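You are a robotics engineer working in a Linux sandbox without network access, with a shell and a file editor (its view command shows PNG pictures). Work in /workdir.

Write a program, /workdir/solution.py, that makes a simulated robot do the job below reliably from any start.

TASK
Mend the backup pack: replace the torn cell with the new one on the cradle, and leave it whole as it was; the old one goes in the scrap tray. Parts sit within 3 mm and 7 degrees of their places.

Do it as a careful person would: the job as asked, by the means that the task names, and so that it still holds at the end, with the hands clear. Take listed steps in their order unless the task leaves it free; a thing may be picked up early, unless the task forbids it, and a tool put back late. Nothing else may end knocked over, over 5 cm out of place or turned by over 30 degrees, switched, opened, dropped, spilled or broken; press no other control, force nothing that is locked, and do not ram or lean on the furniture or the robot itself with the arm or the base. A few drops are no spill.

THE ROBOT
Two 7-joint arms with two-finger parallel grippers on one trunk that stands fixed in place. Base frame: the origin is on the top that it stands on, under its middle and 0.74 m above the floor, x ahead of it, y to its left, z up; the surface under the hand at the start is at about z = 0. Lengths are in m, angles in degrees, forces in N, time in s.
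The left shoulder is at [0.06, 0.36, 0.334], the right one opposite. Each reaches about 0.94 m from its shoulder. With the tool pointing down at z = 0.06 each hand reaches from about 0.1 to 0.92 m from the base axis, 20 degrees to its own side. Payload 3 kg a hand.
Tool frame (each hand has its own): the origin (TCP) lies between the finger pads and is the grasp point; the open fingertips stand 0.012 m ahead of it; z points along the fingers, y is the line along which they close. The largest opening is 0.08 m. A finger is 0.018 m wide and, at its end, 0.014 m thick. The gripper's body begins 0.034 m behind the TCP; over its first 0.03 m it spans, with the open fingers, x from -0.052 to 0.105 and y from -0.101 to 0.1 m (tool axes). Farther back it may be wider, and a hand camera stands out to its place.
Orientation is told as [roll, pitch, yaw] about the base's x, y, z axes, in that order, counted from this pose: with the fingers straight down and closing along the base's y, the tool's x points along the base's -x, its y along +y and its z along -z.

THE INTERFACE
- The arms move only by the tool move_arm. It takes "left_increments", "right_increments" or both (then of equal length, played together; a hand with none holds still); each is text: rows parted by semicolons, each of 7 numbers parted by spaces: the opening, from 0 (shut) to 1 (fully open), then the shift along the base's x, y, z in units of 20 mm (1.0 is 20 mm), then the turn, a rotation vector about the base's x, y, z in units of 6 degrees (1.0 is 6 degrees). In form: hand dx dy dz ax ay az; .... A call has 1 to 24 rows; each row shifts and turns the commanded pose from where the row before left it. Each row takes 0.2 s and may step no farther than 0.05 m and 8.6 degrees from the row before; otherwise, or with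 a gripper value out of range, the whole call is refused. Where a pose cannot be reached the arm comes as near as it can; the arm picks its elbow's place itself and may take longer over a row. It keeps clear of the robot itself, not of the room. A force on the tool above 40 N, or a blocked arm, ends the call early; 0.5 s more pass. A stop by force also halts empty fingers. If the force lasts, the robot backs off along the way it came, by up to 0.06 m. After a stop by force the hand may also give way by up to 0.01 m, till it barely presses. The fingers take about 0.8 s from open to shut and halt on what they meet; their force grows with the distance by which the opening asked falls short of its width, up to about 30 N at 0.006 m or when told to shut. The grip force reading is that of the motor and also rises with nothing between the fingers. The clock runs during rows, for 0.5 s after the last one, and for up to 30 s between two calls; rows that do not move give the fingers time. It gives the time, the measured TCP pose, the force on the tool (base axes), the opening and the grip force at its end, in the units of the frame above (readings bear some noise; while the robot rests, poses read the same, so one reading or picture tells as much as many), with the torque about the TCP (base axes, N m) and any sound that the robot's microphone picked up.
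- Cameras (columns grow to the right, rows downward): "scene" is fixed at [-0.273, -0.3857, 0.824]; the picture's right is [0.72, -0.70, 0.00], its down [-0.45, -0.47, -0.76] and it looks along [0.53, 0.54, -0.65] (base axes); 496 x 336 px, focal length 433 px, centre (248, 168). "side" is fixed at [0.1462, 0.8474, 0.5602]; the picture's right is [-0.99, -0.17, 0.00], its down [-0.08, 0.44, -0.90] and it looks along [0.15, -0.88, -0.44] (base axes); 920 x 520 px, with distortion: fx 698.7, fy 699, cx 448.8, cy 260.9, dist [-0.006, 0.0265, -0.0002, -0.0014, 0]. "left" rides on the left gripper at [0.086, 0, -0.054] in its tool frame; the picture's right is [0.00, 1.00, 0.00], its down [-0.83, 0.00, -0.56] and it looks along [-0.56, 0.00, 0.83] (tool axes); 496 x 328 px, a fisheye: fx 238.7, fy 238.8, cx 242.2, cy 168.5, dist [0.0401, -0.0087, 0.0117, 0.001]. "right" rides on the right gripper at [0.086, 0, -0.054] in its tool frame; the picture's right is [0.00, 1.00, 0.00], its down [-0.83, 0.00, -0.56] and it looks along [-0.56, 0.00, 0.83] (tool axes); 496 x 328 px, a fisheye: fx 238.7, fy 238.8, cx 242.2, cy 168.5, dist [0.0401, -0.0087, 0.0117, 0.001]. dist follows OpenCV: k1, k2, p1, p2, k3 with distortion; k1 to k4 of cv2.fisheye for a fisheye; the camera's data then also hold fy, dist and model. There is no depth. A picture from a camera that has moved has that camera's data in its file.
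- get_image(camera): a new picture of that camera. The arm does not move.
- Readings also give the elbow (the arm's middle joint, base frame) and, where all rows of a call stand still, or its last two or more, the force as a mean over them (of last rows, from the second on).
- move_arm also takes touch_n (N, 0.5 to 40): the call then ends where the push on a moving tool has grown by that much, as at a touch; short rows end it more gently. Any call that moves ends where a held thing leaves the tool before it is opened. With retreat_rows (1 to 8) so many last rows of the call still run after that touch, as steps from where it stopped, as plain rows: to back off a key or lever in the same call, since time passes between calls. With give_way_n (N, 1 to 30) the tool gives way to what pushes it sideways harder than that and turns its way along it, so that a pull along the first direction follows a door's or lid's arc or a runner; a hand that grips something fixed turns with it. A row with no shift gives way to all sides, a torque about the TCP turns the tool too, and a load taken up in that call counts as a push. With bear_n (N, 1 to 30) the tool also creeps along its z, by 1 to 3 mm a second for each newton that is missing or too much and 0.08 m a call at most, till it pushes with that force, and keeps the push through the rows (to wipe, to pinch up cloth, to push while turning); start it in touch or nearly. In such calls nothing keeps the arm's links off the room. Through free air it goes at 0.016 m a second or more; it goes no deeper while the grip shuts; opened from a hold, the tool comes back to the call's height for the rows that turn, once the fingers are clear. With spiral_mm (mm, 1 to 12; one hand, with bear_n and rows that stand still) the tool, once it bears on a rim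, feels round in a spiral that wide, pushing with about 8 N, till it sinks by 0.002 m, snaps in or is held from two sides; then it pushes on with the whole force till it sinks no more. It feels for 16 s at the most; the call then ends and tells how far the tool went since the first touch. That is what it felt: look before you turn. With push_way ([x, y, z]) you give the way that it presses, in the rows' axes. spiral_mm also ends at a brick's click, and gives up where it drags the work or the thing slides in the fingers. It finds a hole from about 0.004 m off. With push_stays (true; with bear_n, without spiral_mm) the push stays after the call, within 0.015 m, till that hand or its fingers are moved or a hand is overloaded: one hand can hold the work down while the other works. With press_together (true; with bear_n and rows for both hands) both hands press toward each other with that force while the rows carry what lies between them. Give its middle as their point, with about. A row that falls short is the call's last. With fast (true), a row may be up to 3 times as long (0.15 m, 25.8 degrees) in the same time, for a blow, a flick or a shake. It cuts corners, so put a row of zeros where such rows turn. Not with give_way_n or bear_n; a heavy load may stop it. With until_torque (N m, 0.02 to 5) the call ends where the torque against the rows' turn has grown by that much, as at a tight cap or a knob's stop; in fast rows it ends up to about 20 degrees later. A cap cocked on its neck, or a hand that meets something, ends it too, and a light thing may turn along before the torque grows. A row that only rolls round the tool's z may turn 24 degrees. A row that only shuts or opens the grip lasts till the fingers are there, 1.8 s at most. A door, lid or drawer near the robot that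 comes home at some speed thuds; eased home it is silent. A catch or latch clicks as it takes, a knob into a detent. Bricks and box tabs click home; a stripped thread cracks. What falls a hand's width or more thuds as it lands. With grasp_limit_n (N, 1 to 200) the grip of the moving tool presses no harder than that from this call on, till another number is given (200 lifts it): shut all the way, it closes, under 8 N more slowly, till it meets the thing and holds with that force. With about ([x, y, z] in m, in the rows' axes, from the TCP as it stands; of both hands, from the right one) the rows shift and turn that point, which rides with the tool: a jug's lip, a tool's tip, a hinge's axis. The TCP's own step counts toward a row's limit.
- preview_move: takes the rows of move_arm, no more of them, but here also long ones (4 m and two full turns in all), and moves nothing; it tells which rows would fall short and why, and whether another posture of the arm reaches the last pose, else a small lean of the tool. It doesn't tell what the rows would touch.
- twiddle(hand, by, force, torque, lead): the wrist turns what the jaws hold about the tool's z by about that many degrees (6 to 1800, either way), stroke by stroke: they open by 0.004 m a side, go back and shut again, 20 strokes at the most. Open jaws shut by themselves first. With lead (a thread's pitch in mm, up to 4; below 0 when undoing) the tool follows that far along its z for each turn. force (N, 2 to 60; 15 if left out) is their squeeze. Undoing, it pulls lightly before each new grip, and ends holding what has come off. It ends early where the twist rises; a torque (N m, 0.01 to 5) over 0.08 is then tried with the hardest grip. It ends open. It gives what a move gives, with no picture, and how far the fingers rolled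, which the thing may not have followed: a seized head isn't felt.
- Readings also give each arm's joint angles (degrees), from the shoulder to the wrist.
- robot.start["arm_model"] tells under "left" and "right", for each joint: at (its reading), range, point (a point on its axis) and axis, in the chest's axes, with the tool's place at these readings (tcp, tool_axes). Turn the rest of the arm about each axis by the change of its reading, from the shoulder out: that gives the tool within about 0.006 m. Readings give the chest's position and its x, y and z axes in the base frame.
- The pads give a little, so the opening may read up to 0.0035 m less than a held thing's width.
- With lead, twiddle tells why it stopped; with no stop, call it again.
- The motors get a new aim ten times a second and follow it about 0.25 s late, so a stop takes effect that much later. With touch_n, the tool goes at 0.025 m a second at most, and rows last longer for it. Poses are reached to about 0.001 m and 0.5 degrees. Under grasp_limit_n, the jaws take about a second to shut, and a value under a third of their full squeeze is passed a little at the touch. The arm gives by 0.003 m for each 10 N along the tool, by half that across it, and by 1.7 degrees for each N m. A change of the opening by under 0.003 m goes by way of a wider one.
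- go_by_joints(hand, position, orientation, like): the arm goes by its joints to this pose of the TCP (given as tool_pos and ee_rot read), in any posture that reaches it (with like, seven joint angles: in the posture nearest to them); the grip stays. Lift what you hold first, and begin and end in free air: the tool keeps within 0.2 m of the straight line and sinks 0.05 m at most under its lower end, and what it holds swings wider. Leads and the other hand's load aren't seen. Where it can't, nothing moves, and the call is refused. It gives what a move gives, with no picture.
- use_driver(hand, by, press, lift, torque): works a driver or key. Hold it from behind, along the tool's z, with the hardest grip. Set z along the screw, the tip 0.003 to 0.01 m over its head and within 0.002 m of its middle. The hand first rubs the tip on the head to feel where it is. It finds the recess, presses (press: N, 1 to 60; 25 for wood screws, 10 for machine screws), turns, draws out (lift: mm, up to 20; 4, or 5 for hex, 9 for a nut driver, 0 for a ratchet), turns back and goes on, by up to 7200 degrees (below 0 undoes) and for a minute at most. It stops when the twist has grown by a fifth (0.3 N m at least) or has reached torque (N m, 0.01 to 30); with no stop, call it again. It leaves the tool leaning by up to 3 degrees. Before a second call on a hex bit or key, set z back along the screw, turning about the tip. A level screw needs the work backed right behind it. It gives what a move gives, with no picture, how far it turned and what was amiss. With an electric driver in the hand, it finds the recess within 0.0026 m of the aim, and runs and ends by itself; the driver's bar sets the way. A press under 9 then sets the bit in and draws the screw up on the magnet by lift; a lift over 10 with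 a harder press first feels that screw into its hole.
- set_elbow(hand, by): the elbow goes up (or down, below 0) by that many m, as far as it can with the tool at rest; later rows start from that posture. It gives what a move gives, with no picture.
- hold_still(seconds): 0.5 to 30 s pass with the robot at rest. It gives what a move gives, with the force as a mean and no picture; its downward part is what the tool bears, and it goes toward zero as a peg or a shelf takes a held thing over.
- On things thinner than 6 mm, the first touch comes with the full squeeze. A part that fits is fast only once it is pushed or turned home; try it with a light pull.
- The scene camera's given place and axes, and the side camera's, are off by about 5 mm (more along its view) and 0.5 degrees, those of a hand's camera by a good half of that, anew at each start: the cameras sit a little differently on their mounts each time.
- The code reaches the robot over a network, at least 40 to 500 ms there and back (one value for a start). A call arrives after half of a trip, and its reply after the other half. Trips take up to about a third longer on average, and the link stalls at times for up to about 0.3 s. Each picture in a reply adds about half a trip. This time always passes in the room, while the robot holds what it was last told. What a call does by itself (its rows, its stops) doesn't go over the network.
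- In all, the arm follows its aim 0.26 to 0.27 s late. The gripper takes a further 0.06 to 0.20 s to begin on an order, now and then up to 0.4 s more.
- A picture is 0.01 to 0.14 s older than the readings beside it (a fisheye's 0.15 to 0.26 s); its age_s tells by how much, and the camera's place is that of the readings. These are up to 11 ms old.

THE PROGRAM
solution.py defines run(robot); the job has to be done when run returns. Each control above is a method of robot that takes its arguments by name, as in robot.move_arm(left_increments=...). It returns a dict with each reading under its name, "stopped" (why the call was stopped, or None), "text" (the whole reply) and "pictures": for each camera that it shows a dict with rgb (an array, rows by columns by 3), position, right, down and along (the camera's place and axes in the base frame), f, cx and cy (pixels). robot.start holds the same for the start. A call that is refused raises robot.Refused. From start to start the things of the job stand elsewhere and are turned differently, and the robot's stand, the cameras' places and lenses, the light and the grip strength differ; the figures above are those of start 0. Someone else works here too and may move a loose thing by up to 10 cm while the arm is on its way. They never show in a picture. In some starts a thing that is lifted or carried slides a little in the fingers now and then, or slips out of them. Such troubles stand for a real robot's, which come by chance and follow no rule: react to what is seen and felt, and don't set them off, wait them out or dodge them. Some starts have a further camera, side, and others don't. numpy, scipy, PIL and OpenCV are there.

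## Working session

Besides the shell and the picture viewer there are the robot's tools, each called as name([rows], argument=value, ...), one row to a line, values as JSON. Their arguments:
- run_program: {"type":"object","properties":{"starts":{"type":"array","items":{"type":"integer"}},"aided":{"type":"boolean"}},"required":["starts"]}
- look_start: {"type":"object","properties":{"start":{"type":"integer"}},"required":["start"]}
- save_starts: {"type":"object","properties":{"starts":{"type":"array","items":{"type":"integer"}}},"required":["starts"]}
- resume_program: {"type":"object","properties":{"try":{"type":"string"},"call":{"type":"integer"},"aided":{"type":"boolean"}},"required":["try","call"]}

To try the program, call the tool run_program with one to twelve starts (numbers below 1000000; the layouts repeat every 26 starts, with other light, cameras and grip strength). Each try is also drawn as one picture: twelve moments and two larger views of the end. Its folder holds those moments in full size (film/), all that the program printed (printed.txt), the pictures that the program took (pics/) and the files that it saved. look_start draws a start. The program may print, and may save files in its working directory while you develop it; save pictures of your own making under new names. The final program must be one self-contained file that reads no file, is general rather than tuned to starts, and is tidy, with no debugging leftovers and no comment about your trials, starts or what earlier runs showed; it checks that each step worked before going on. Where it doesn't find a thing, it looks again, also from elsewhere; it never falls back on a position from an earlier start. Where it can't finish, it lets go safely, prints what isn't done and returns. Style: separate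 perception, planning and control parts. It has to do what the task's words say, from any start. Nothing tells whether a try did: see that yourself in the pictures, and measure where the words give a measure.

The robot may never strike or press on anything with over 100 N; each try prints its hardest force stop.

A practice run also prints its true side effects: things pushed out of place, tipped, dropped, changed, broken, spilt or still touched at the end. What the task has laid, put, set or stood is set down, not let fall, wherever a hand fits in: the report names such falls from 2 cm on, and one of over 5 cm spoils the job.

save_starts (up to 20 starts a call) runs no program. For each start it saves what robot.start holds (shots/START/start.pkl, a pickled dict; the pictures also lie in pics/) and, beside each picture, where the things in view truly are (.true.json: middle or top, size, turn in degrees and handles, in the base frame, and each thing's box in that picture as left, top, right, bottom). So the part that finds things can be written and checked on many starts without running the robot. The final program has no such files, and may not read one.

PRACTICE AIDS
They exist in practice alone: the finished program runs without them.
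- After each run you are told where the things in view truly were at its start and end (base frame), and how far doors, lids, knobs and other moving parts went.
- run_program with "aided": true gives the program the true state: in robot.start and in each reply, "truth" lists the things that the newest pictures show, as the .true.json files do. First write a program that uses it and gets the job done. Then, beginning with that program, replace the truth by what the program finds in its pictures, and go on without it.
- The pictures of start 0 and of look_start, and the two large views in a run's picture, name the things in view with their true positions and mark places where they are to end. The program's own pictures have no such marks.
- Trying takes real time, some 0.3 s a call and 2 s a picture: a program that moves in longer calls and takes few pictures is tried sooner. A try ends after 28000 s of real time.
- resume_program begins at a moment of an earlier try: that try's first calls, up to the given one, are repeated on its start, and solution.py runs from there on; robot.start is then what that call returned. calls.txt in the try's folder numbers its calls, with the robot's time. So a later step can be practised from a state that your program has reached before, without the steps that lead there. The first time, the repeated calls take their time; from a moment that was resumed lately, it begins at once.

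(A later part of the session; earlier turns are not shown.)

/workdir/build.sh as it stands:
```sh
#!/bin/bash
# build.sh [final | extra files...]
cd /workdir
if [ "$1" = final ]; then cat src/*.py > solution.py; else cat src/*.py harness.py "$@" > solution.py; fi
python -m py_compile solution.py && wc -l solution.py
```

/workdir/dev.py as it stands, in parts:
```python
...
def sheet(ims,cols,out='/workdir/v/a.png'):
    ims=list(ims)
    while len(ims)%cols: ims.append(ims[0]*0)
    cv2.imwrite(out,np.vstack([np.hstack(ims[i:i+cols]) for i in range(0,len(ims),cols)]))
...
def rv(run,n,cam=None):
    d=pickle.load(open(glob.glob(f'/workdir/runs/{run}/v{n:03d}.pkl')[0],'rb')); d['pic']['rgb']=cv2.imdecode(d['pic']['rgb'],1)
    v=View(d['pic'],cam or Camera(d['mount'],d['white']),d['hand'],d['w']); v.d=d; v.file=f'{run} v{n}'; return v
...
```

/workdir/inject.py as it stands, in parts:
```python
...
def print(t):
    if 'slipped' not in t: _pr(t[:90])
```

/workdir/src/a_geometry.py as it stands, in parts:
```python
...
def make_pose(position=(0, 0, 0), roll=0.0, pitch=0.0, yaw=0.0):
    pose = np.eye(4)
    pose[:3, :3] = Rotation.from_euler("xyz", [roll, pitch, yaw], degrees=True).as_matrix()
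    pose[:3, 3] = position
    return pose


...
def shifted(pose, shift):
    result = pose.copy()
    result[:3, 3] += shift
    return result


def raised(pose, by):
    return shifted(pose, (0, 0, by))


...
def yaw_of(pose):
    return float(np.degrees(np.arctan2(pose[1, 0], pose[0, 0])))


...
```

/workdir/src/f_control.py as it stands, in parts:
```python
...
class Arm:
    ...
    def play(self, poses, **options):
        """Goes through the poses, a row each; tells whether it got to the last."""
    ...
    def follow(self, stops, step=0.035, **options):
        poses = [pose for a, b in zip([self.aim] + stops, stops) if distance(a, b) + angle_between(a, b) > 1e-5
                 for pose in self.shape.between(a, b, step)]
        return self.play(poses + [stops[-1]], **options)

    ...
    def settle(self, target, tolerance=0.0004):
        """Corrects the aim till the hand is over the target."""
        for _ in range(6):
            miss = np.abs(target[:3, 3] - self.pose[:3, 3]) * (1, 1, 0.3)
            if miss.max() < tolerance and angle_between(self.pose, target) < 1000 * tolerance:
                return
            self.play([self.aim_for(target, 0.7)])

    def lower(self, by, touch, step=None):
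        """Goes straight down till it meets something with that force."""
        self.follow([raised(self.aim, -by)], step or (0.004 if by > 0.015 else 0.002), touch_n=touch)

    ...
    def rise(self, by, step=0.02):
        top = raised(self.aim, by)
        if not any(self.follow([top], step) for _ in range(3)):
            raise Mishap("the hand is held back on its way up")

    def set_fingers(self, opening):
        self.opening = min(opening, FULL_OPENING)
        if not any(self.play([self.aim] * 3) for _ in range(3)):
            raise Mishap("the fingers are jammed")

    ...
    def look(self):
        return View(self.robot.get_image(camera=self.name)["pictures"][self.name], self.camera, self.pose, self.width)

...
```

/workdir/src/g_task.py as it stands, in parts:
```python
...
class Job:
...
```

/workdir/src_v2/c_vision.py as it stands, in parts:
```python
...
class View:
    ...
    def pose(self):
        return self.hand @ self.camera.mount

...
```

```bash
cd /workdir && cat src/e_planning.py src/f_control.py
```

```text
# ======================================================================================
# Planning
# ======================================================================================

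WORK_BEARING, REST_BEARING = 40, -125   # an arm's turn about its base, toward the middle
NEAREST, FARTHEST = 0.33, 0.78          # from its shoulder, a hand works with the elbow up
FULL_OPENING = 0.08
FINGERTIP = 0.012                       # ahead of the TCP

HAND_POINTS = np.vstack([box.surface() for box in (
    Box((0.04, 0.196, 0.01), (0, 0, 0.039)), Box((0.06, 0.204, 0.065), (0, 0, 0.074)),   # body
    Box((0.03, 0.04, 0.045), (0.037, 0, 0.0565)),                                        # box on its back
    Box((0.03, 0.04, 0.02), (-0.09, 0, 0.054)), Box((0.09, 0.04, 0.035), (-0.075, 0, 0.08)))])  # camera
FINGER_POINTS = np.vstack([box.surface(0.007) for box in finger_boxes(0)[3:]])
MAST = [Capsule((0, 0, 0), (0, 0, 0.05), 0.062), Capsule((-0.04, 0, 0.08), (-0.08, 0, 0.6), 0.02)]


@dataclass
class Margins:
    """The least gaps that are planned for. The arm's allows for its elbow straying aside."""
    arm: float
    hand: float
    fingers: float


ROOMY, PLAIN, TIGHT = Margins(0.04, 0.009, 0.002), Margins(0.014, 0.004, 0.002), Margins(0.004, 0.0015, 0.001)
PASSING, LOOKING = Margins(0.03, 0.003, 0.003), Margins(0.035, 0.015, 0.015)


class ArmShape:
    """Where an arm's links are for a pose of its hand, with the elbow up."""

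    def __init__(self, shoulder):
        self.shoulder = np.asarray(shoulder, float)
        self.sign = -np.sign(self.shoulder[1])

    def bearing(self, hand):
        x, y = hand[:2, 3] - self.shoulder[:2]
        return self.sign * np.degrees(np.arctan2(y, x))

    def middle_yaw(self, hand):
        """The hand's yaw at which the last joint is in the middle of its range."""
        return self.sign * (self.bearing(hand) + 45)

    def reaches(self, hand):
        tips, wrist = np.linalg.norm((transform(hand, [(0, 0, 0), (0, 0, 0.2)]) - self.shoulder)[:, :2], axis=1)
        return (NEAREST <= min(tips + 0.03, wrist) and wrist <= FARTHEST and tilt_of(hand) < 50
                and abs(wrapped(yaw_of(hand) - self.middle_yaw(hand))) < 148)

    def up_the_forearm(self, wrist):
        span = np.linalg.norm(self.shoulder - wrist)
        line = (self.shoulder - wrist) / span
        angle = np.radians(12) + np.arccos(np.clip((span ** 2 + 0.393 ** 2 - 0.327 ** 2) / (2 * span * 0.393), -1, 1))
        return np.cos(angle) * line + np.sin(angle) * unit((0, 0, 1) - line[2] * line)

    def spheres(self, hand):
        """Centres and radii of spheres round the wrist and the forearm."""
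        up = hand[:3, 2]
        top = hand[:3, 3] + 0.207 * up
        back = homeward = unit((self.shoulder - top) * (1, 1, 0))
        forearm = np.zeros(3)
        for _ in range(4):  # the wrist lies back from the hand's top, on the side that the forearm leans to
            back = 0.2 * back + 0.1 * homeward + forearm
            back = unit(back - (back @ up) * up)
            wrist = top + 0.088 * back
            forearm = self.up_the_forearm(wrist)
        bulge = self.sign * 0.078 * np.cross(back, up)
        centres = [transform(hand, (0.045, -0.045 * self.sign, 0.135))]
        centres += [top - down * up for down in (0.08, 0.04, -0.01)] + [(top + wrist) / 2]
        centres += [wrist + way * forearm for way in (0, 0.06, 0.12, 0.18, 0.24)]
        centres += [wrist + bulge + way * forearm for way in (0, 0.06, 0.12)]
        return np.array(centres), np.array([0.03] + [0.048] * 4 + [0.055] * 8)

    def between(self, start, end, step=0.02, turn=8.0):
        """Poses on the way, turning the way round that the last joint allows."""
        ends = []
        for pose in (start, end):
            roll, pitch, yaw = angles_of(pose)
            ends.append(np.array([*pose[:3, 3], roll, pitch, wrapped(yaw, self.middle_yaw(pose))]))
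        change = ends[1] - ends[0]
        count = max(1, int(np.ceil(max(np.linalg.norm(change[:3]) / step, np.abs(change[3:]).sum() / turn))))
        return [make_pose(state[:3], *state[3:]) for state in np.linspace(*ends, count + 1)[1:]]

    def resting_links(self):
        """The arm's foot, column and shoulder while it is turned away."""
        foot, neck = self.shoulder * (1, 1, 0), self.shoulder * (1, 1, 0.6)
        across = transform(make_pose(yaw=self.sign * REST_BEARING), (0, 0.072, 0))
        return [Capsule(foot + (0, 0, 0.06), foot + (-0.1, 0, 0.06), 0.096), Capsule(foot, neck, 0.074),
                Capsule(neck, self.shoulder + across, 0.074), Capsule(neck, self.shoulder - across, 0.074)]


@dataclass
class Load:
    thing: Thing
    hold: np.ndarray    # its pose in the hand's frame

    def width(self):
        by_the_ends = abs(self.hold[1, 0]) > 0.7
        return 2 * self.thing.body.half[0] if by_the_ends else self.thing.width

    def opening_at(self, pose, extra=0.014):
        """How wide the fingers open round the thing there; between the pack's cells there is no room."""
        cramped = self.thing.round and self.thing.is_in_seat(pose)
        return min(FULL_OPENING, self.width() + (0.0008 if cramped else extra))


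class Scene:
    """All that a hand has to keep clear of."""

    def __init__(self, things, arm_shapes):
        self.things = things
        self.robot = [link for shape in arm_shapes for link in shape.resting_links()] + MAST
        self.walls = []

    def add_wall(self, x):
        self.walls.append(Box((1, 4, 4), (x + 0.5, 0, 0)))

    def others(self, thing):
        return [other for other in self.things if other is not thing and other.pose is not None]

    def clear(self, shape, hand, opening, load, margins, hosts=()):
        """Whether the arm fits there. The load may touch the hosts."""
        centres, radii = shape.spheres(hand)
        finger = FINGER_POINTS + (0, opening / 2, 0)
        groups = [centres, transform(hand, HAND_POINTS), transform(hand, np.vstack([finger, finger * (1, -1, 1)])),
                  transform(hand @ load.hold, load.thing.surface) if load else np.zeros((0, 3))]
        if min((centres[:, 2] - radii).min(), groups[1][:, 2].min()) < margins.hand or groups[2][:, 2].min() < -0.004:
            return False
        points, sizes = np.vstack(groups), [len(group) for group in groups]
        for obstacle in self.others(load and load.thing) + self.walls + self.robot:
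            for_arm = 0 if obstacle in self.robot else margins.arm  # the robot keeps its links off itself
            needs = np.repeat([for_arm, margins.hand, margins.fingers, -1 if obstacle in hosts else margins.hand], sizes)
            needs[:len(radii)] += radii
            if np.any(obstacle.gap(points) < needs):
                return False
        return True

    def hosts(self, thing, pose):
        """The things that the thing lies in, on, against or round at that pose."""
        points, back = transform(pose, thing.surface), inverse(pose)
        touched = [other for other in self.others(thing) + self.walls + self.robot if other.gap(points).min() < 0.012]
        return touched + [other for other in self.others(thing)
                          if thing.bounds.gap(transform(back @ other.pose, other.surface)).min() < 0]

    def workable(self, shape, load, pose, opening, margins):
        """Whether the arm can hold the load like that at the pose, and come straight up from there."""
        hand = pose @ inverse(load.hold)
        if not shape.reaches(hand):
            return False
        if load.thing.is_in_seat(pose):
            if not suits_seat(load):
                return False
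            margins = replace(margins, fingers=-1)
        hosts = self.hosts(load.thing, pose)
        return all(self.clear(shape, raised(hand, up), opening, load, margins, hosts) for up in (0, 0.03, 0.06))

    def routes(self, shape, start, end, opening, load):
        """Ways that go up, across and down in the clear, the lowest first. A detour turns the hand in the open."""
        detours = [[]] + [[shifted(pose, (x, y, 0) - pose[:3, 3]) for pose in (start, end)]
                          for x, y in ((0.25, 0.08 * shape.sign), (0.36, 0))]
        lowest = max(start[2, 3], end[2, 3])
        for z, detour in itertools.product(lowest + np.array([0, 0.02, 0.04, 0.06, 0.09, 0.13, 0.2, 0.3]), detours):
            stops = [at_height(pose, z) for pose in (start, *detour, end)]
            across = [raised(pose, -0.012) for a, b in zip(stops, stops[1:]) for pose in shape.between(a, b)]
            if (all(self.clear(shape, pose, opening, load, PASSING) for pose in across)
                    and all(self.clear(shape, pose, opening, load, TIGHT) for pose in shape.between(stops[-1], end))):
                yield stops + [end]


def holds_for(thing):
    """Ways to grip the thing, the plainest first, each as its pose in the hand."""
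    if thing.round:
        across, by_the_ends = (0, 180), (90, -90)
        families = [([0], [0], (0, 10, -10), across), ([0], (8, -8), (0, 10, -10), across),
                    ([0], [0], (22, -22, 35, -35), across), ([0], [0], (0, 12, -12, 24, -24), by_the_ends),
                    ([0], (12, -12, 24, -24), (0, 12, -12), by_the_ends), ((11, -11, 22, -22), [0], [0], across)]
    else:
        families = [([0], (0, 3, -3, 6, -6), [0], (0, 180)), ([0], (0, 6, -6, 15, -15), (0, 20, -20), (0, 180))]
        if thing.width > 2 * thing.body.half[1]:
            families.append(((15, -15, 30, -30, 50, -50), (0, 15, -15), [0], (0, 180)))
    for along, roll, pitch, yaw in itertools.chain(*(itertools.product(*family) for family in families)):
        dip = np.radians(0.006 * abs(pitch) + (0 if thing.round else 0.02 * abs(roll)))  # of the fingers' corners
        yield inverse(make_pose((along / 1000, 0, 0), roll=roll) @ make_pose(pitch=pitch, yaw=yaw)
                      @ make_pose((0, 0, thing.grip_z + dip)))


def squared(thing, hold):
    """The hold once the pads have turned the thing square to them and into their middle."""
    axes = np.hstack([hold[:3, :3], -hold[:3, :3]]).T
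    result = hold.copy()
    result[:3, :3] = Rotation.align_vectors([(0, 1, 0)], [axes[axes[:, 1].argmax()]])[0].as_matrix() @ hold[:3, :3]
    result[1, 3] = 0
    return levelled(thing, result)


def suits_seat(load):
    """Whether fingers that hold the thing like that have room beside it in the pack."""
    hand = inverse(levelled(load.thing, load.hold))
    return abs(hand[1, 1]) > 0.98 and tilt_of(hand) < 14 and abs(hand[0, 3]) < (0.009 if load.thing.round else 0.025)


def seat_goals(thing):
    """The seat, then the seat rolled a little, for a hand that has to lean away from something."""
    pivot = make_pose(thing.body.centre)
    rolls = (0,) if thing.round else (0, 2, -2, 4, -4, 6, -6, 8, -8)
    return [thing.seat @ pivot @ make_pose(roll=roll) @ inverse(pivot) for roll in rolls]


def tray_goals(cell, tray):
    offsets = sorted(itertools.product((0, 0.014, -0.014), repeat=2), key=np.linalg.norm)
    return [make_pose(transform(tray.pose, (x, y, TRAY_FLOOR_Z + cell.rest_z)), yaw=yaw)
            for x, y in offsets for yaw in sorted(range(-165, 181, 15), key=abs)]


def parking_goals(thing, scene, mat, shape, near, reserved):
    """Poses on the bare mat outside the reserved circles, the handiest for that arm first."""
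    places = np.array(list(itertools.product(np.arange(0.1, 0.66, 0.015), np.arange(-0.4, 0.5, 0.02), [thing.rest_z])))
    underside = thing.surface[thing.surface[:, 2] < thing.surface[:, 2].min() + 1e-4] + (0, 0, 0.004)
    spots = []
    for turn in range(-150, 181, 30):
        turned = make_pose(yaw=yaw_of(near) + turn)
        feet = places[:, None] + transform(turned, underside)
        room = mat.margin(feet).min(1) + 0.005
        middles, feet, room = places[room > 0.012], feet[room > 0.012], room[room > 0.012]
        for other in scene.others(thing):
            room = np.minimum(room, other.gap(feet).min(1))
        for place, radius in reserved:
            room[np.linalg.norm(feet[..., :2] - place[:2, 3], axis=-1).min(1) < radius] = 0
        radii = np.linalg.norm((middles - shape.shoulder)[:, :2], axis=1)
        costs = (np.linalg.norm(middles[:, :2] - near[:2, 3], axis=1) + abs(turn) / 900 - 5 * np.minimum(room, 0.028)
                 - 2 * np.minimum(np.min([link.gap(middles) for link in scene.robot + scene.walls], 0), 0.14)
                 + 0.5 * ((radii < NEAREST + 0.02) | (radii > FARTHEST - 0.02)))
        spots += [(cost, shifted(turned, middle)) for cost, middle, gap in zip(costs, middles, room) if gap > 0.012]
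    return [pose for _, pose in sorted(spots, key=lambda spot: spot[0])]


# ======================================================================================
# Control
# ======================================================================================

SWING_Z = 0.42


class Mishap(Exception):
    """A step went wrong in a way that another attempt may put right."""


class GiveUp(Exception):
    """The job can't be finished."""


class Arm:
    def __init__(self, robot, name):
        self.robot, self.name = robot, name
        self.shape = ArmShape(np.add(robot.start["chest position"], robot.start["arm_model"][name]["point"][0]))
        self.camera = Camera()
        self.load = None
        self.sounds = []
        self.read(robot.start)
        self.aim, self.opening = self.pose, min(self.width, FULL_OPENING)

    def read(self, reply):
        self.pose = make_pose(reply[f"{self.name}_tool_pos"], *reply[f"{self.name}_ee_rot"])
        self.joints = reply[f"{self.name}_joint angles"]
        self.force = np.array(reply[f"{self.name}_wrist_force"])
        self.width = reply[f"{self.name}_gripper_width"]
        self.sounds += re.findall(r"snap|pop|thud", " ".join(re.findall(r"heard:(.*)", reply.get("text", ""))))

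    def heard_snap(self):
        return self.sounds[-1:] == ["snap"]

    def track_load(self):
        if self.load:
            thing = self.load.thing
            thing.pose = self.pose @ self.load.hold
            if self.width < 0.5 * thing.width:
                self.load, thing.pose = None, flat(thing.pose, thing.rest_z)
                raise Mishap(f"the {thing.name} slipped out of the fingers")

    def rows(self, poses):
        rows = [(self.opening / FULL_OPENING, *(b[:3, 3] - a[:3, 3]) / 0.02, *turn_between(a, b) / 6)
                for a, b in zip([self.aim] + poses, poses)]
        return {f"{self.name}_increments": "; ".join(" ".join(f"{value:.5f}" for value in row) for row in rows)}

    def play(self, poses, **options):
        """Goes through the poses, a row each; tells whether it got to the last."""
        for first in range(0, len(poses), 24):
            batch = poses[first:first + 24]
            reply = self.robot.move_arm(**self.rows(batch), **options)
            self.read(reply)
            if not reply["stopped"]:
                self.aim = batch[-1]
            elif "on the row's line" in reply["text"]:
                way = [pose for a, b in zip([self.aim] + batch, batch) for pose in self.shape.between(a, b, 0.0002)]
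                self.aim = min(way, key=lambda pose: distance(pose, self.pose))
            else:
                self.aim = self.pose
            self.track_load()
            if reply["stopped"]:
                return False
        return True

    def follow(self, stops, step=0.035, **options):
        poses = [pose for a, b in zip([self.aim] + stops, stops) if distance(a, b) + angle_between(a, b) > 1e-5
                 for pose in self.shape.between(a, b, step)]
        return self.play(poses + [stops[-1]], **options)

    def can_follow(self, stops):
        poses = [pose for a, b in zip([self.aim] + stops, stops) for pose in self.shape.between(a, b, 0.5, 90)]
        return "fall short" not in self.robot.preview_move(**self.rows(poses[:24]))["text"]

    def aim_for(self, target, gain=1.0):
        """The aim that moves the hand by what it still lacks of the target."""
        aim = shifted(self.aim, gain * (target[:3, 3] - self.pose[:3, 3]))
        aim[:3, :3] = nudge((0, 0, 0, *gain * turn_between(self.pose, target)))[:3, :3] @ aim[:3, :3]
        return aim

    def settle(self, target, tolerance=0.0004):
        """Corrects the aim till the hand is over the target."""
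        for _ in range(6):
            miss = np.abs(target[:3, 3] - self.pose[:3, 3]) * (1, 1, 0.3)
            if miss.max() < tolerance and angle_between(self.pose, target) < 1000 * tolerance:
                return
            self.play([self.aim_for(target, 0.7)])

    def lower(self, by, touch, step=None):
        """Goes straight down till it meets something with that force."""
        self.follow([raised(self.aim, -by)], step or (0.004 if by > 0.015 else 0.002), touch_n=touch)

    def lower_to(self, z, touch, within=0.001):
        """Goes straight down to that height, trying anew after a touch; tells how far it stayed above it."""
        for _ in range(3):
            if self.pose[2, 3] - z > within:
                self.lower(self.pose[2, 3] - z, touch)
        return self.pose[2, 3] - z

    def rise(self, by, step=0.02):
        top = raised(self.aim, by)
        if not any(self.follow([top], step) for _ in range(3)):
            raise Mishap("the hand is held back on its way up")

    def set_fingers(self, opening):
        self.opening = min(opening, FULL_OPENING)
        if not any(self.play([self.aim] * 3) for _ in range(3)):
            raise Mishap("the fingers are jammed")

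    def release(self, opening):
        self.load = None
        self.set_fingers(opening)

    def look(self):
        return View(self.robot.get_image(camera=self.name)["pictures"][self.name], self.camera, self.pose, self.width)

    def take_posture(self, pose, like):
        for _ in range(2):
            reply = self.robot.go_by_joints(hand=self.name, position=pose[:3, 3].tolist(),
                                            orientation=angles_of(pose).tolist(), like=[float(angle) for angle in like])
            self.read(reply)
            self.aim = self.pose if reply["stopped"] else pose
            self.track_load()
            if not reply["stopped"]:
                return
        raise Mishap(f"the {self.name} arm is held up")

    def straighten(self):
        """Brings the elbow, which strays aside as the hand goes about, back over the arm."""
        _, lean, twist, bend, roll, nod, spin = self.joints
        if abs(twist) > 12 and tilt_of(self.aim) < 8:
            with suppress(self.robot.Refused):
                self.take_posture(self.aim, (self.shape.bearing(self.aim), lean, 0, bend, 0, nod, spin + roll))

    def swing_to(self, bearing):
        """Turns the raised arm about its base, in the posture with the elbow up."""
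        self.rise(max(0.0, SWING_Z - self.aim[2, 3]), step=0.035)
        start, foot = self.shape.bearing(self.pose), self.shape.shoulder * (1, 1, 0)
        for turn in np.linspace(start, bearing, 1 + max(1, int(np.ceil(abs(bearing - start) / 56))))[1:]:
            pose = make_pose(foot, yaw=self.shape.sign * turn) @ make_pose((0.48, 0, SWING_Z))
            self.take_posture(pose, (turn, -14, 0, 122, 0, 73, 0))
```

```bash
cd /workdir && cat harness.py inject.py probe3.py dev.py; cat ev.sh sh.sh
```

```text
# ---------------- DEV HARNESS ----------------
import pickle as _pk, traceback as _tb, time as _tm, inspect as _ins
_LOG=open('log.txt','w'); _S=dict(n=0,call=0,clock=0,depth=0,job=None)
def _f(x):
    if isinstance(x,np.ndarray) and x.shape==(4,4): return '[%.1f %.1f %.1f|%.1f %.1f %.1f]'%(*(x[:3,3]*1000),*angles_of(x))
    if isinstance(x,(Thing,Arm)): return x.name
    if isinstance(x,View): return 'v%d'%x.n
    if isinstance(x,Load): return 'hold'+_f(x.hold)
    if isinstance(x,(float,np.floating)): return '%.4g'%x
    if isinstance(x,(list,tuple)): return '('+','.join(map(_f,x[:6]))+')'
    if callable(x): return '.'
    return str(x)[:60]
def _log(t): _LOG.write('%6.1f #%d %s%s\n'%(_S['clock'],_S['call'],' '*_S['depth'],t)); _LOG.flush()
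def _wrap(fn,name,pre=True,skip=0):
    def w(*a,**k):
        d=name+'('+', '.join(map(_f,a[skip:]))+')'
        if pre: _log('> '+d)
        _S['depth']+=1; t=_tm.process_time()
        try: r=fn(*a,**k)
        except Exception as e:
            if not getattr(e,'_l',0): _log('!! %s in %s: %s'%(type(e).__name__,name,e)); e._l=1
            raise
        finally: _S['depth']-=1
        t=_tm.process_time()-t
        if r is not None or not pre: _log('= '+(name if pre else d)+' -> '+_f(r)+(' cpu %.1f'%t if t>1 and not pre else ''))
        return r
    return w
for _n in 'use find_again is_still_there pick_up set_down push_home seat sits_home park put_in_tray move set_aside stand_clear get_ready'.split(): setattr(Job,_n,_wrap(getattr(Job,_n),_n,True,1))
Job.choose_grip=_wrap(Job.choose_grip,'choose_grip',False,1)
for _n in 'search_anyhow search measure_hold calibrate find_torn_slot'.split(): globals()[_n]=_wrap(globals()[_n],_n,False)
_bf=best_fit
def best_fit(views,thing,guesses,*a,**k):
    r=_bf(views,thing,guesses,*a,**k)
    p=r if r is not None else (guesses[0] if guesses else None)
    if p is not None: _log('fit %s %s n=%d %s share %.2f like %.2f'%(_f(views),thing.name,len(guesses),_f(r),fit_outline(views,thing.solids,p,LYING,()).share,likeness(views,thing,p)))
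    return r
def _swivel(start,d,h):
    m=start['arm_model'][h]; q=d[h+'_joint angles']; T=np.eye(4); P=[]; A=[]
    for a,p,at,v in zip(m['axis'],m['point'],m['at'],q):
        P.append(transform(T,p)); A.append(T[:3,:3]@a); T=T@make_pose(p)@nudge((0,0,0,*np.multiply(a,v-at)))@make_pose(-np.array(p))
    hand=make_pose(d[h+'_tool_pos'],*d[h+'_ee_rot']); sh=ArmShape(np.add(start['chest position'],m['point'][0]))
    up=hand[:3,2]; top=hand[:3,3]+.207*up; b=(sh.shoulder-top)*(1,1,0); b=unit(b-(b@up)*up); w=unit(P[4]+start['chest position']-top)
    _J.write('%d %s %s\n'%(_S['call'],h[0],' '.join(map(str,[*d[h+'_tool_pos'],*d[h+'_ee_rot'],*q,*d[h+'_elbow']])))); _J.flush()
    return np.degrees(np.arctan2(np.cross(b,w)@up,b@w))
_J=open('joints.txt','w')
class _Robot:
    def __init__(s,r): s.r=r; s.start=r.start; s.Refused=r.Refused
    def __getattr__(s,name):
        def call(**k):
            d=getattr(s.r,name)(**k); _S['call']+=1; _S['clock']=d.get('clock',_S['clock']); s.last=d
            h='left' if 'left_increments' in k or 'left' in (k.get('hand'),k.get('camera')) else 'right'
            ex=[l for l in d['text'].split('\n') if not l.startswith(('left_','right_','left joints','right joints','chest','head','clock','stops so','hardest press of base, trunk or arm so far: 0 ','truth'))]
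            if name=='preview_move':
                if 'fall short' in d['text']: _log('preview: '+d['text'][:200])
            elif name!='get_image':
                _log('. %s n%d %s p%s r%s F%s w%.1f s%.0f %s'%(h[0],k.get(h+'_increments','').count(';')+1,'T' if 'touch_n' in k else '',np.round(np.array(d[h+'_tool_pos'])*1000,1).tolist(),d[h+'_ee_rot'],d[h+'_wrist_force'],d[h+'_gripper_width']*1000,_swivel(s.start,d,h),('** '+' | '.join(ex).replace("the force on the tool changed by as much as was asked; the commanded pose now lies on the row's line, as far along as the tool got",'TOUCH')[:330]) if ex else ''))
            return d
        return call
_look=Arm.look
def _look2(s):
    _S['arm']=s
    v=_look(s); v.n=_S['n']; _S['n']+=1; d=s.robot.last; j=_S['job']
    pic=dict(d['pictures'][s.name]); pic['rgb']=cv2.imencode('.png',pic['rgb'])[1]
    _pk.dump(dict(pic=pic,hand=v.hand,w=v.opening,arm=s.name,mount=s.camera.mount,white=s.camera.white,truth=d.get('truth'),call=_S['call'],poses={t.name:t.pose for t in j.scene.things},seats={t.name:t.seat for t in j.scene.things}),open('v%03d.pkl'%v.n,'wb'))
    tr=''
    if d.get('truth'): tr=' TRUE '+'; '.join('%s %s y%s t%s'%(t['name'],t['centre'],t['yaw'],t['tilt']) for t in d['truth'] if 'centre' in t and np.linalg.norm(np.array(t['centre'][:2])-v.hand[:2,3])<0.012)
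    _log('LOOK v%d%s'%(v.n,tr)); return v
Arm.look=_look2
_init=Job.__init__
def _init2(s,r): _S['job']=s; _init(s,r)
Job.__init__=_init2
_run=run
def run(robot):
    try: _run(_Robot(robot))
    except Exception: _log(_tb.format_exc()); print(_tb.format_exc()[-700:])
    _log('END cpu %.0f'%_tm.process_time())

import random as _rnd
_play=Arm.play; _DROPS={}
def _play2(s,poses,**o):
    j=_S['job']
    if s.load and not o and len(poses)>=4 and s.pose[2,3]>0.055 and _S.get('budget',0)>0 and _rnd.random()<0.6:
        k=_rnd.randint(1,len(poses)); _S['budget']-=1
        if _play(s,poses[:k]):
            _log('** DROP %s from %s'%(s.load.thing.name,_f(s.load.thing.pose)))
            s.opening=min(.08,s.width+.012); _play(s,[s.aim]*2); s.opening=0; s.load.hold=s.load.hold; _play(s,[raised(s.aim,.02)]+[raised(s.aim,.02)]*3)
        return _play(s,poses[k:] or poses[-1:])
    return _play(s,poses,**o)
Arm.play=_play2
_mv=Job.move
def _mv2(s,*a): _S['budget']=1; return _mv(s,*a)
Job.move=_mv2
_pr=print
def print(t):
    if 'slipped' not in t: _pr(t[:90])

def _run(robot):
    j=Job(robot); a=j.left if j.left.pose[2,3]<.2 else j.right
    def true(name):
        a.look(); ts=[t for t in robot.last['truth'] if t['name']==name]; t=min(ts,key=lambda t:np.linalg.norm(np.array(t['centre'][:2])-a.pose[:2,3])); print('v%d'%(_S['n']-1),t['centre'],t['yaw'],t['tilt']); return np.array(t['centre'])
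    y=yaw_of(a.pose)
    for h0,ang,sg in ((.003,35,-1),(.003,35,-1),(.003,35,-1),(.001,40,1),(.005,30,1),(.003,45,-1)):
        c=true('cell clip'); hand=make_pose((c[0]+sg*.004,c[1],.012+h0),yaw=y)
        a.set_fingers(.026); a.follow([raised(hand,.02)]); a.settle(raised(hand,.02),.0008); a.lower_to(hand[2,3],10)
        a.follow([shifted(a.aim,.026*np.array([sg*np.cos(np.radians(ang)),0,np.sin(np.radians(ang))]))],step=.003); a.rise(.04); a.set_fingers(.08)
    for d in ((0,.03,0),(.02,0,0)):
        c=true('cell clip'); hand=make_pose((c[0],c[1],.023),yaw=y)
        a.set_fingers(0); a.follow([raised(hand,.008)]); a.lower(.014,3); a.play([raised(a.aim,-.0015)]); print(a.force); a.follow([shifted(a.aim,d)],step=.004); print(a.force); a.rise(.04); a.set_fingers(.08)
    true('cell clip')
import pickle,json,glob,numpy as np
def layout(s):
    o={}
    for f in glob.glob(f'/workdir/shots/{s%26}/pics/*.true.json'):
        for t in json.load(open(f))['things']: o[t['name']]=t
    for f in glob.glob(f'/workdir/runs/008_start{s}/x_*.pkl'):
        for t in pickle.load(open(f,'rb'))['truth'] or []: o.setdefault(t['name'],t)
    return o
import cv2,os,sys
def source(upto='z'):
    return ''.join(open(f).read() for f in sorted(glob.glob('/workdir/src/*.py')) if os.path.basename(f)[0]<=upto)
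exec(compile(source(),'lib','exec'),globals())
def load(f,cam):
    d=pickle.load(open(f,'rb')); v=View(d['pic'],cam,make_pose(d['p'],*d['rpy']),d['w']); v.truth=d.get('truth'); v.file=f; return v
def draw(v,items=(),sc=2,fingers=False,txt=None):
    im=cv2.resize(v.raw[:,:,::-1].astype(np.uint8),None,fx=sc,fy=sc,interpolation=cv2.INTER_CUBIC)
    P=lambda p:tuple(int(x) for x in np.clip(np.round((p+.5)*sc-.5),-9999,9999))
    for solids,pose in items:
        for s in solids:
            pts,_,_=s.outline(transform(inverse(pose),v.eye))
            for p in v.project(transform(pose,pts)): cv2.circle(im,P(p),1,(0,0,255),-1)
        for e in all_edges([v],solids,pose,2):
            for p in e.pixels: cv2.circle(im,P(p),1,(0,255,0),-1)
    if fingers:
        for b in finger_boxes(v.opening):
            for p in v.project(transform(v.hand,b.surface(0.002))): cv2.circle(im,P(p),0,(255,0,255),-1)
    im=np.ascontiguousarray(im[::-1,::-1])
    cv2.putText(im,txt or v.file[-28:],(5,16),0,.5,(0,0,255),2)
    return im
def sheet(ims,cols,out='/workdir/v/a.png'):
    ims=list(ims)
    while len(ims)%cols: ims.append(ims[0]*0)
    cv2.imwrite(out,np.vstack([np.hstack(ims[i:i+cols]) for i in range(0,len(ims),cols)]))
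def fmt(p): return '[%.1f %.1f %.1f | %.1f %.1f %.1f]'%(*(p[:3,3]*1000),*angles_of(p))
STARTS=(0,1,2,5,8,11,15,17,19,21,24,25)
def calib(s,h):
    c=np.array(layout(s)['pack lid']['centre'])
    cam=Camera(); vs=[load(f'/workdir/runs/008_start{s}/x_{h}{n}.pkl',cam) for n in('c0','c1','c2','s0')]
    g=make_pose([c[0],c[1],.079],yaw=90)
    cam.white=np.median(sample(vs[3].raw,vs[3].project(transform(g,[[x,y,-.015] for x in(-.07,-.05,.05,.07) for y in(-.04,-.03,.03,.04)]))),0)
    for v in vs: v.balance()
    fit_outline(vs[:3],new_lid().solids,g,(10,10,0,0,0,3),mount_slack=(4,4,6,.5,.5,.5))
    return cam
def rv(run,n,cam=None):
    d=pickle.load(open(glob.glob(f'/workdir/runs/{run}/v{n:03d}.pkl')[0],'rb')); d['pic']['rgb']=cv2.imdecode(d['pic']['rgb'],1)
    v=View(d['pic'],cam or Camera(d['mount'],d['white']),d['hand'],d['w']); v.d=d; v.file=f'{run} v{n}'; return v
class Fake_:
    def __init__(s,start): s.start=start
def mkjob(run,n,mat=None):
    s=int(run.split('start')[1])%26
    j=Job(Fake_(pickle.load(open(f'/workdir/shots/{s}/start.pkl','rb')))); v=rv(run,n)
    for t in j.scene.things: t.pose=v.d['poses'].get(t.name); t.seat=v.d['seats'].get(t.name)
    j.arm=getattr(j,v.d['arm']); j.arm.pose=j.arm.aim=v.hand; j.arm.width=v.opening; j.arm.camera=v.camera
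    if mat: j.mat=FreeMat([rv(run,k) for k in mat],j.pack)
    return j,v
def why(scene,shape,hand,opening,load=None):
    c,r=shape.spheres(hand); tips=np.vstack([b.surface() for b in finger_boxes(opening)])
    sets=[('arm',c,r),('hand',transform(hand,HAND_POINTS),0),('tips',transform(hand,tips),0)]
    if load: sets.append(('load',transform(hand@load.hold,load.thing.surface),0))
    out=[]
    for i,o in enumerate(scene.robot+scene.walls+[t for t in scene.things if t.pose is not None and not(load and t is load.thing)]):
        for n,p,rr in sets:
            g=o.gap(p)-rr
            if g.min()<0.004: out.append('%s-%s[%d] %.0f'%(getattr(o,'name',i),n,g.argmin(),g.min()*1000))
    return out
def wire(v,items,sc=4,box=None,col=(0,255,255)):
    im=cv2.resize(np.clip((v.raw[:,:,::-1]/255)**.6*255,0,255).astype(np.uint8),None,fx=sc,fy=sc,interpolation=cv2.INTER_CUBIC); allp=[]
    for solids,pose in items:
        for s in solids:
            eye=transform(inverse(pose),v.eye)
            if isinstance(s,Rod): 
                for p in (v.project(transform(pose,s.outline(eye)[0]))+.5)*sc-.5: cv2.circle(im,tuple(p.round().astype(int)),1,col,-1); allp.append(p[None])
                continue
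            for a,b,f,g in s.edges():
                if f@(eye-a)>0 or g@(eye-a)>0:
                    p=(v.project(transform(pose,np.linspace(a,b,12)))+.5)*sc-.5; allp.append(p); cv2.polylines(im,[np.clip(p,-9999,9999).round().astype(np.int32)],False,col,1)
    if box:
        c=np.vstack(allp); c=((c.min(0)+c.max(0))/2); im=cv2.getRectSubPix(im,box,tuple(float(round(x))+.5 for x in c))
    return np.ascontiguousarray(im[::-1,::-1])
def crop(run,n,name,sc=2,box=(600,400),wires=True):
    j,v=mkjob(run,n); t=[t for t in j.scene.things if t.name==name][0]
    im=cv2.resize(np.clip((v.raw[:,:,::-1]/255)**.75*255,0,255).astype(np.uint8),None,fx=sc,fy=sc,interpolation=cv2.INTER_CUBIC)
    if wires:
        for p in (v.project(transform(t.pose,t.body.outline(transform(inverse(t.pose),v.eye))[0]))+.5)*sc-.5: cv2.circle(im,tuple(p.round().astype(int)),1,(255,0,255),-1)
    c=(v.project(transform(t.pose,t.body.centre))+.5)*sc
    im=np.ascontiguousarray(cv2.getRectSubPix(im,box,tuple(float(round(x))+.5 for x in c))[::-1,::-1]); cv2.putText(im,f'{run} v{n}',(5,16),0,.5,(0,0,255),2); return im
#!/bin/bash
# ev.sh runprefix : unusual events
for d in /workdir/runs/$1*; do echo "== $(basename $d)"; grep -E "\*\*|!!|is_still_there -> False|push_home -> False|sits_home -> False|measure_hold.*None|Error" $d/log.txt | grep -vE "TOUCH$|\*\* heard: (pop|snap)$|TOUCH \| heard: snap$" | sed -E 's/ +/ /g; s/ r\[[^]]*\]//; s/; the commanded pose is now the measured one//' | cut -c1-${3:-170} | head -${2:-6}; done
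#!/bin/bash
# sh.sh run from to : log lines between calls
awk -v a=$2 -v b=$3 '{n=substr($2,2)+0; if(n>=a&&n<=b)print}' /workdir/runs/$1/log.txt | sed -E 's/ +/ /g' | grep -vE "LOOK v[0-9]+( TRUE )?$|> (use|is_still_there|sits_home)" | cut -c1-${4:-200}
```

```bash
cd /workdir && for d in runs/009* runs/01[0-5]*; do [ -f $d/log.txt ] && grep -B2 -H "slipped out" $d/log.txt | grep -E " \. |slipped" | sed -E 's/ +/ /g; s/runs\///; s/\/log.txt//; s/ F\[[^]]*\]//; s/; the commanded.*//' | cut -c1-150; done | head -50; cat runs/017*/printed.txt
```

```text
010_start7- 306.9 #175 . r n11 p[305.1, 84.6, 86.2] r[1.8, -0.1, 4.6] w0.0 ** stopped in row 10 (right hand): the held thing left the tool
010_start7: 306.9 #175 !! Mishap in seat: the new cell slipped out of the fingers
012_start10- 262.6 #169 . l n3 p[348.3, -45.8, 25.7] r[-0.3, 0.0, 0.4] w16.8 
012_start10- 264.7 #170 . l n5 p[347.9, -45.7, 40.8] r[-0.3, 0.0, 0.4] w0.0 ** stopped in row 5 (left hand): the held thing left the tool
012_start10: 264.7 #170 !! Mishap in pick_up: the torn cell slipped out of the fingers
012_start10- 470.4 #315 . r n14 p[352.7, 56.9, 99.6] r[-0.2, -0.3, 90.0] w0.0 ** heard: thud | stopped in row 11 (right hand): the held thing left the
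012_start10: 470.4 #315 !! Mishap in seat: the near clip slipped out of the fingers
012_start13- 114.4 #68 . r n15 p[401.4, 219.2, 115.3] r[0.1, 0.3, 89.5] w0.3 ** stopped in row 15 (right hand): the held thing left the tool
012_start13: 114.4 #68 !! Mishap in park: the lid slipped out of the fingers
012_start13- 541.0 #359 . r n5 p[400.5, 222.2, 81.8] r[0.1, 0.2, 88.9] w13.6 
012_start13- 542.4 #360 . r n3 p[400.5, 222.8, 111.2] r[0.1, 0.2, 88.9] w0.0 
012_start13: 542.4 #360 !! Mishap in pick_up: the lid slipped out of the fingers
012_start17- 319.7 #208 . r n3 p[96.7, 121.6, 25.5] r[0.2, 12.0, 67.8] w64.2 
012_start17- 322.1 #209 . r n5 p[96.3, 121.4, 42.0] r[0.2, 12.0, 67.7] w0.3 ** stopped in row 5 (right hand): the held thing left the tool
012_start17: 322.1 #209 !! Mishap in pick_up: the new cell slipped out of the fingers
012_start20- 178.7 #96 . r n9 p[176.6, 62.1, 70.2] r[-0.1, 0.2, 90.0] w0.1 ** stopped in row 9 (right hand): the held thing left the tool
012_start20: 178.7 #96 !! Mishap in park: the board slipped out of the fingers
012_start20- 212.0 #117 . r n3 p[213.3, 63.8, 18.0] r[0.2, 0.1, 87.5] w23.3 
012_start20- 213.9 #118 . r n5 p[213.4, 63.9, 34.4] r[0.2, 0.1, 87.5] w0.0 
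012_start20: 213.9 #118 !! Mishap in pick_up: the board slipped out of the fingers
012_start20- 531.3 #328 . r n9 p[273.4, 66.1, 119.0] r[0.1, 0.0, 90.6] w0.1 ** stopped in row 9 (right hand): the held thing left the tool
012_start20: 531.3 #328 !! Mishap in seat: the board slipped out of the fingers
013_start11- 381.4 #219 . r n9 p[247.8, 1.1, 86.7] r[0.2, 1.6, 0.5] w0.0 s7 
013_start11: 381.4 #219 !! Mishap in seat: the new cell slipped out of the fingers
013_start23- 181.8 #119 . r n7 p[234.9, -24.0, 61.1] r[0.0, -1.1, 60.0] w0.1 s2 
013_start23: 181.8 #119 !! Mishap in park: the near clip slipped out of the fingers
015_start54- 113.3 #79 . r n12 p[296.8, 111.1, 145.8] r[0.1, 0.3, 89.9] w0.1 s1 ** head pan, tilt: [0.7, 59.7] | stopped in row 7 (right hand): the he
015_start54: 113.3 #79 !! Mishap in park: the lid slipped out of the fingers
015_start55- 252.3 #136 . r n3 p[370.5, 120.6, 44.9] r[-0.1, 0.2, -179.5] w3.1 s7 
015_start55: 252.3 #136 !! Mishap in set_down: the near clip slipped out of the fingers
015_start55- 693.5 #384 . r n12 p[249.0, 25.2, 138.7] r[-0.4, 0.3, 90.0] w0.0 s0 ** stopped in row 10 (right hand): the held thing left the tool
015_start55: 693.5 #384 !! Mishap in seat: the lid slipped out of the fingers
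015_start59- 192.1 #135 . r n3 p[174.7, 41.2, 48.1] r[0.0, -1.4, 89.9] w11.2 s1 
015_start59- 194.5 #136 . r n9 T p[174.6, 40.4, 23.5] r[0.0, -1.4, 89.9] w0.1 s2 ** stopped in row 9 (right hand): TOUCH
015_start59: 194.5 #136 !! Mishap in set_down: the near clip slipped out of the fingers
v0 [0.266, -0.064, 0.006] -90.0 90
v1 [0.253, -0.064, 0.006] -91.0 90
v2 [0.246, -0.064, 0.006] -90.0 90
v3 [0.234, -0.064, 0.006] -90.0 90
v4 [0.244, -0.064, 0.006] -90.0 90
v5 [0.252, -0.064, 0.006] -90.0 90
v6 [0.246, -0.064, 0.006] -90.0 90
[-0.2  1.6  5.3]
[ 0.1 -0.9  5.3]
v7 [0.247, -0.039, 0.006] -90.0 90
[-1.3  0.7  2.4]
[-0.2 -0.5  3. ]
v8 [0.264, -0.041, 0.006] -95.0 90
```

```bash
cd /workdir && cat > probe4.py <<'EOF'

def _run(robot):
    j=Job(robot); a=j.left if j.left.pose[2,3]<.2 else j.right
    def true(name):
        a.look(); ts=[t for t in robot.last['truth'] if t['name']==name]; t=min(ts,key=lambda t:np.linalg.norm(np.array(t['centre'][:2])-a.pose[:2,3])); print('v%d'%(_S['n']-1),t['centre'],t['yaw'],t['tilt']); return np.array(t['centre']),t['yaw']
    y=yaw_of(a.pose)
    for inset,sg,press in ((.0035,-1,0),(.0035,-1,0),(.0045,-1,0),(.0025,-1,0),(.0035,1,.001),(.0045,1,.001),(.0025,1,.001)):
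        c,cy=true('cell clip'); hand=make_pose((c[0]+sg*(.0056-inset-.015),c[1],.0235),yaw=y+(cy-y+90)%180-90)
        a.set_fingers(.03); a.follow([raised(hand,.006)]); a.settle(raised(hand,.006),.0005); a.lower(.012,3)
        if press: a.play([raised(a.aim,-press)])
        f0=a.force; z=a.pose[2,3]
        a.follow([shifted(a.aim,(sg*.013,0,0))],step=.002); print(round(z,4),f0,a.force); a.rise(.04,step=.01); a.set_fingers(.08)
    true('cell clip')
EOF
./build.sh probe4.py
```

```text
1666 solution.py
```

resume_program(try="016_start127", call=323, aided=true)

```text
start 127: the program ran to its end; ended at 530 s after 62 calls; force stops 6, the hardest at 43 N; side effects: none; picture: runs/018_start127/film.png
truly, at the start (base frame, m): cell middle [0.211, 0.077, 0.017], turned -104.0 degrees; pack lid middle [0.348, -0.03, 0.049], turned -90.0 degrees; scrap top [0.303, -0.25, 0.004], turned -90.0 degrees; pack leaflet middle [0.552, -0.127, 0.133], turned -89.0 degrees; scrap tray middle [0.303, -0.25, 0.013], turned -90.0 degrees; thumb nut middle [0.483, -0.49, 0.007], turned -90.0 degrees; module cell middle [0.303, -0.488, 0.037], turned 51.0 degrees
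truly, at the end (base frame, m): 
v0 [0.266, -0.064, 0.006] -90.0 90
0.0334 [ 0.2 -1.   0.1] [ 0.8  0.1 -0.4]
v1 [0.266, -0.064, 0.006] -90.0 90
0.0333 [-1.1 -0.4  1.1] [ 0.3 -0.6 -0.1]
v2 [0.266, -0.064, 0.006] -90.0 90
0.0332 [-2.4  1.8  2.2] [ 0.6 -0.1  0.6]
v3 [0.266, -0.064, 0.006] -90.0 90
0.0333 [ 0.2 -0.4  0. ] [-0.9  1.1 -0.3]
v4 [0.266, -0.064, 0.006] -90.0 90
0.0241 [ 0.9 -0.2  2.8] [ 0.   0.4 -0.2]
un(_Robot(robot))
         ~~~~^^^^^^^^^^^^^^^
  File "solution.py", line 1661, in _run
    c,cy=true('cell clip'); hand=make_pose((c[0]+sg*(.0056-inset-.015),c[1],.0235),yaw=y+(cy-y+90)%180-90)
         ~~~~^^^^^^^^^^^^^
  File "solution.py", line 1658, in true
    a.look(); ts=[t for t in robot.last['truth'] if t['name']==name]; t=min(ts,key=lambda t:np.linalg.norm(np.array(t['centre'][:2])-a.pose[:2,3])); print('v%d'%(_S['n']-1),t['centre'],t['yaw'],t['tilt']); return np.array(t['centre']),t['yaw']
                                                                        ~~~^^^^^^^^^^^^^^^^^^^^^^^^^^^^^^^^^^^^^^^^^^^^^^^^^^^^^^^^^^^^^^^^^^^^^^^^
ValueError: min() iterable argument is empty
```

```bash
cd /workdir && ./sh.sh 018_start127 0 14 210; ./sh.sh 018_start127 48 64 180
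```

```text
 0.0 #1 LOOK v0 TRUE cell clip [0.266, -0.064, 0.006] y-90.0 t90
 455.9 #2 . l n3 p[266.8, -61.4, 64.7] r[0.0, -0.1, -90.1] F[0.2, 0.6, -0.7] w30.3 s-1 
 457.2 #3 . l n3 p[277.8, -63.5, 33.2] r[0.0, 0.0, -89.6] F[-0.7, 0.7, 3.1] w30.1 s0 ** stopped in row 3 (left hand): the force on the tool passed its limit at 40 N (the readings are from after the stop); the c
 458.3 #4 . l n1 p[278.2, -63.5, 33.2] r[-0.1, 0.2, -89.9] F[-4.8, 3.7, 8.6] w29.5 s1 
 459.1 #5 . l n1 p[278.2, -63.5, 33.1] r[0.3, 0.1, -89.9] F[-5.6, 6.0, 14.5] w29.1 s0 
 460.0 #6 . l n1 p[278.3, -63.5, 33.0] r[0.4, -0.1, -89.7] F[-6.8, 10.3, 22.9] w29.1 s1 
 460.9 #7 . l n1 p[278.5, -63.4, 33.3] r[0.3, -0.1, -89.7] F[-8.7, 12.8, 28.4] w28.8 s1 
 461.9 #8 . l n1 p[279.3, -63.6, 33.1] r[0.5, -0.1, -89.5] F[-1.8, -0.7, 2.5] w28.2 s0 ** stopped in row 1 (left hand): the force on the tool passed its limit at 43 N (the readings are from after the stop); the
 463.5 #9 . l n1 p[276.5, -63.3, 33.2] r[0.1, 0.2, -89.8] F[-8.1, 5.5, 11.8] w33.7 s0 
 464.2 #10 . l n7 T p[278.7, -63.8, 33.4] r[0.2, 0.2, -89.7] F[0.2, -1.0, 0.1] w30.3 s0 ** stopped in row 1 (left hand): TOUCH
 466.5 #11 . l n8 p[264.6, -63.9, 33.6] r[0.2, 0.2, -89.7] F[0.8, 0.1, -0.4] w30.2 s0 
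 468.2 #12 . l n5 p[264.8, -62.7, 74.1] r[0.2, 0.2, -89.7] F[-0.3, -0.3, 0.0] w30.2 s-0 
 470.1 #13 . l n3 p[264.6, -62.6, 73.3] r[0.1, 0.2, -90.1] F[-0.2, -0.7, -0.5] w79.8 s-0 
 470.1 #14 LOOK v1 TRUE cell clip [0.266, -0.064, 0.006] y-90.0 t90
 File "solution.py", line 1651, in run
 try: _run(_Robot(robot))
 ~~~~^^^^^^^^^^^^^^^
 File "solution.py", line 1661, in _run
 c,cy=true('cell clip'); hand=make_pose((c[0]+sg*(.0056-inset-.015),c[1],.0235),yaw=y+(cy-y+90)%180-90)
 ~~~~^^^^^^^^^^^^^
 File "solution.py", line 1658, in true
 a.look(); ts=[t for t in robot.last['truth'] if t['name']==name]; t=min(ts,key=lambda t:np.linalg.norm(np.array(t['centre'][:2])-a.pose[:2,3])); print('v%d'%(_S['n']-1),t['centre'],t['yaw'],t['tilt']); return 
 ~~~^^^^^^^^^^^^^^^^^^^^^^^^^^^^^^^^^^^^^^^^^^^^^^^^^^^^^^^^^^^^^^^^^^^^^^^^
ValueError: min() iterable argument is empty

 510.8 #48 . l n1 p[275.8, -63.9, 33.2] r[0.2, -0.2, -90.1] F[-5.6, 0.8, 9.0] w29.0 s-1 
 511.9 #49 . l n7 T p[276.7, -64.0, 33.3] r[0.0, -0.2, -90.1] F[0.2, -0.4, 0.0] w29.9 s-1 ** stopped in row 2 (left hand): TOUCH
 514.1 #50 . l n8 p[264.6, -63.8, 33.3] r[0.0, -0.2, -90.0] F[-0.9, 1.1, -0.3] w29.9 s-1 
 515.8 #51 . l n5 p[265.1, -64.3, 74.9] r[0.0, -0.2, -90.0] F[-0.8, 0.3, -1.1] w29.9 s-1 
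 517.6 #52 . l n3 p[265.0, -64.3, 74.7] r[0.0, -0.2, -90.0] F[0.1, 1.4, -0.5] w79.8 s-1 
 517.6 #53 LOOK v4 TRUE cell clip [0.266, -0.064, 0.006] y-90.0 t90
 519.8 #54 . l n3 p[265.0, -64.3, 74.7] r[0.0, -0.2, -90.0] F[0.4, -0.3, -0.2] w29.9 s-1 
 521.0 #55 . l n3 p[253.9, -64.0, 33.6] r[0.0, -0.2, -90.0] F[-0.4, -0.6, 0.7] w29.9 s-2 
 521.9 #56 . l n1 p[252.7, -63.7, 30.5] r[0.0, -0.2, -90.0] F[-0.3, -0.5, 0.2] w29.9 s-2 
 523.5 #57 . l n7 T p[252.6, -63.6, 24.4] r[0.0, -0.2, -90.0] F[-0.6, 0.5, 0.9] w29.9 s-2 ** stopped in row 5 (left hand): TOUCH
 524.3 #58 . l n1 p[251.9, -63.5, 24.1] r[0.1, -0.3, -90.0] F[0.9, -0.2, 2.8] w30.3 s-2 
 526.6 #59 . l n8 p[264.6, -63.0, 23.1] r[0.0, -0.2, -90.0] F[0.0, 0.4, -0.2] w29.8 s-2 
 528.3 #60 . l n5 p[265.3, -63.2, 63.6] r[0.0, -0.2, -90.0] F[0.7, 0.1, -0.2] w29.8 s-2 
 530.1 #61 . l n3 p[265.3, -63.2, 63.5] r[0.0, -0.2, -90.0] F[-0.3, 0.6, -1.2] w79.7 s-2 
 530.1 #62 Traceback (most recent call last):
 530.1 #62 END cpu 1
```

```bash
cd /workdir && cat > t15.py <<'EOF'
from dev import *
run=sys.argv[1]; ns=list(map(int,sys.argv[2:]))
ims=[]
for n in ns:
    v=rv(run,n); im=cv2.resize(np.clip((v.raw[:,:,::-1]/255)**.75*255,0,255).astype(np.uint8),None,fx=1.5,fy=1.5,interpolation=cv2.INTER_CUBIC); ims.append(np.ascontiguousarray(im[::-1,::-1]))
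    print(n,[(t['name'],t.get('centre'),t.get('tilt')) for t in v.d['truth'] or [] if 'clip' in t['name']])
sheet(ims,2)
EOF
python t15.py 018_start127 4 5
```

```text
4 [('cell clip', [0.266, -0.064, 0.006], 90), ('cell clip', [0.37, -0.03, 0.032], 0)]
5 []
```

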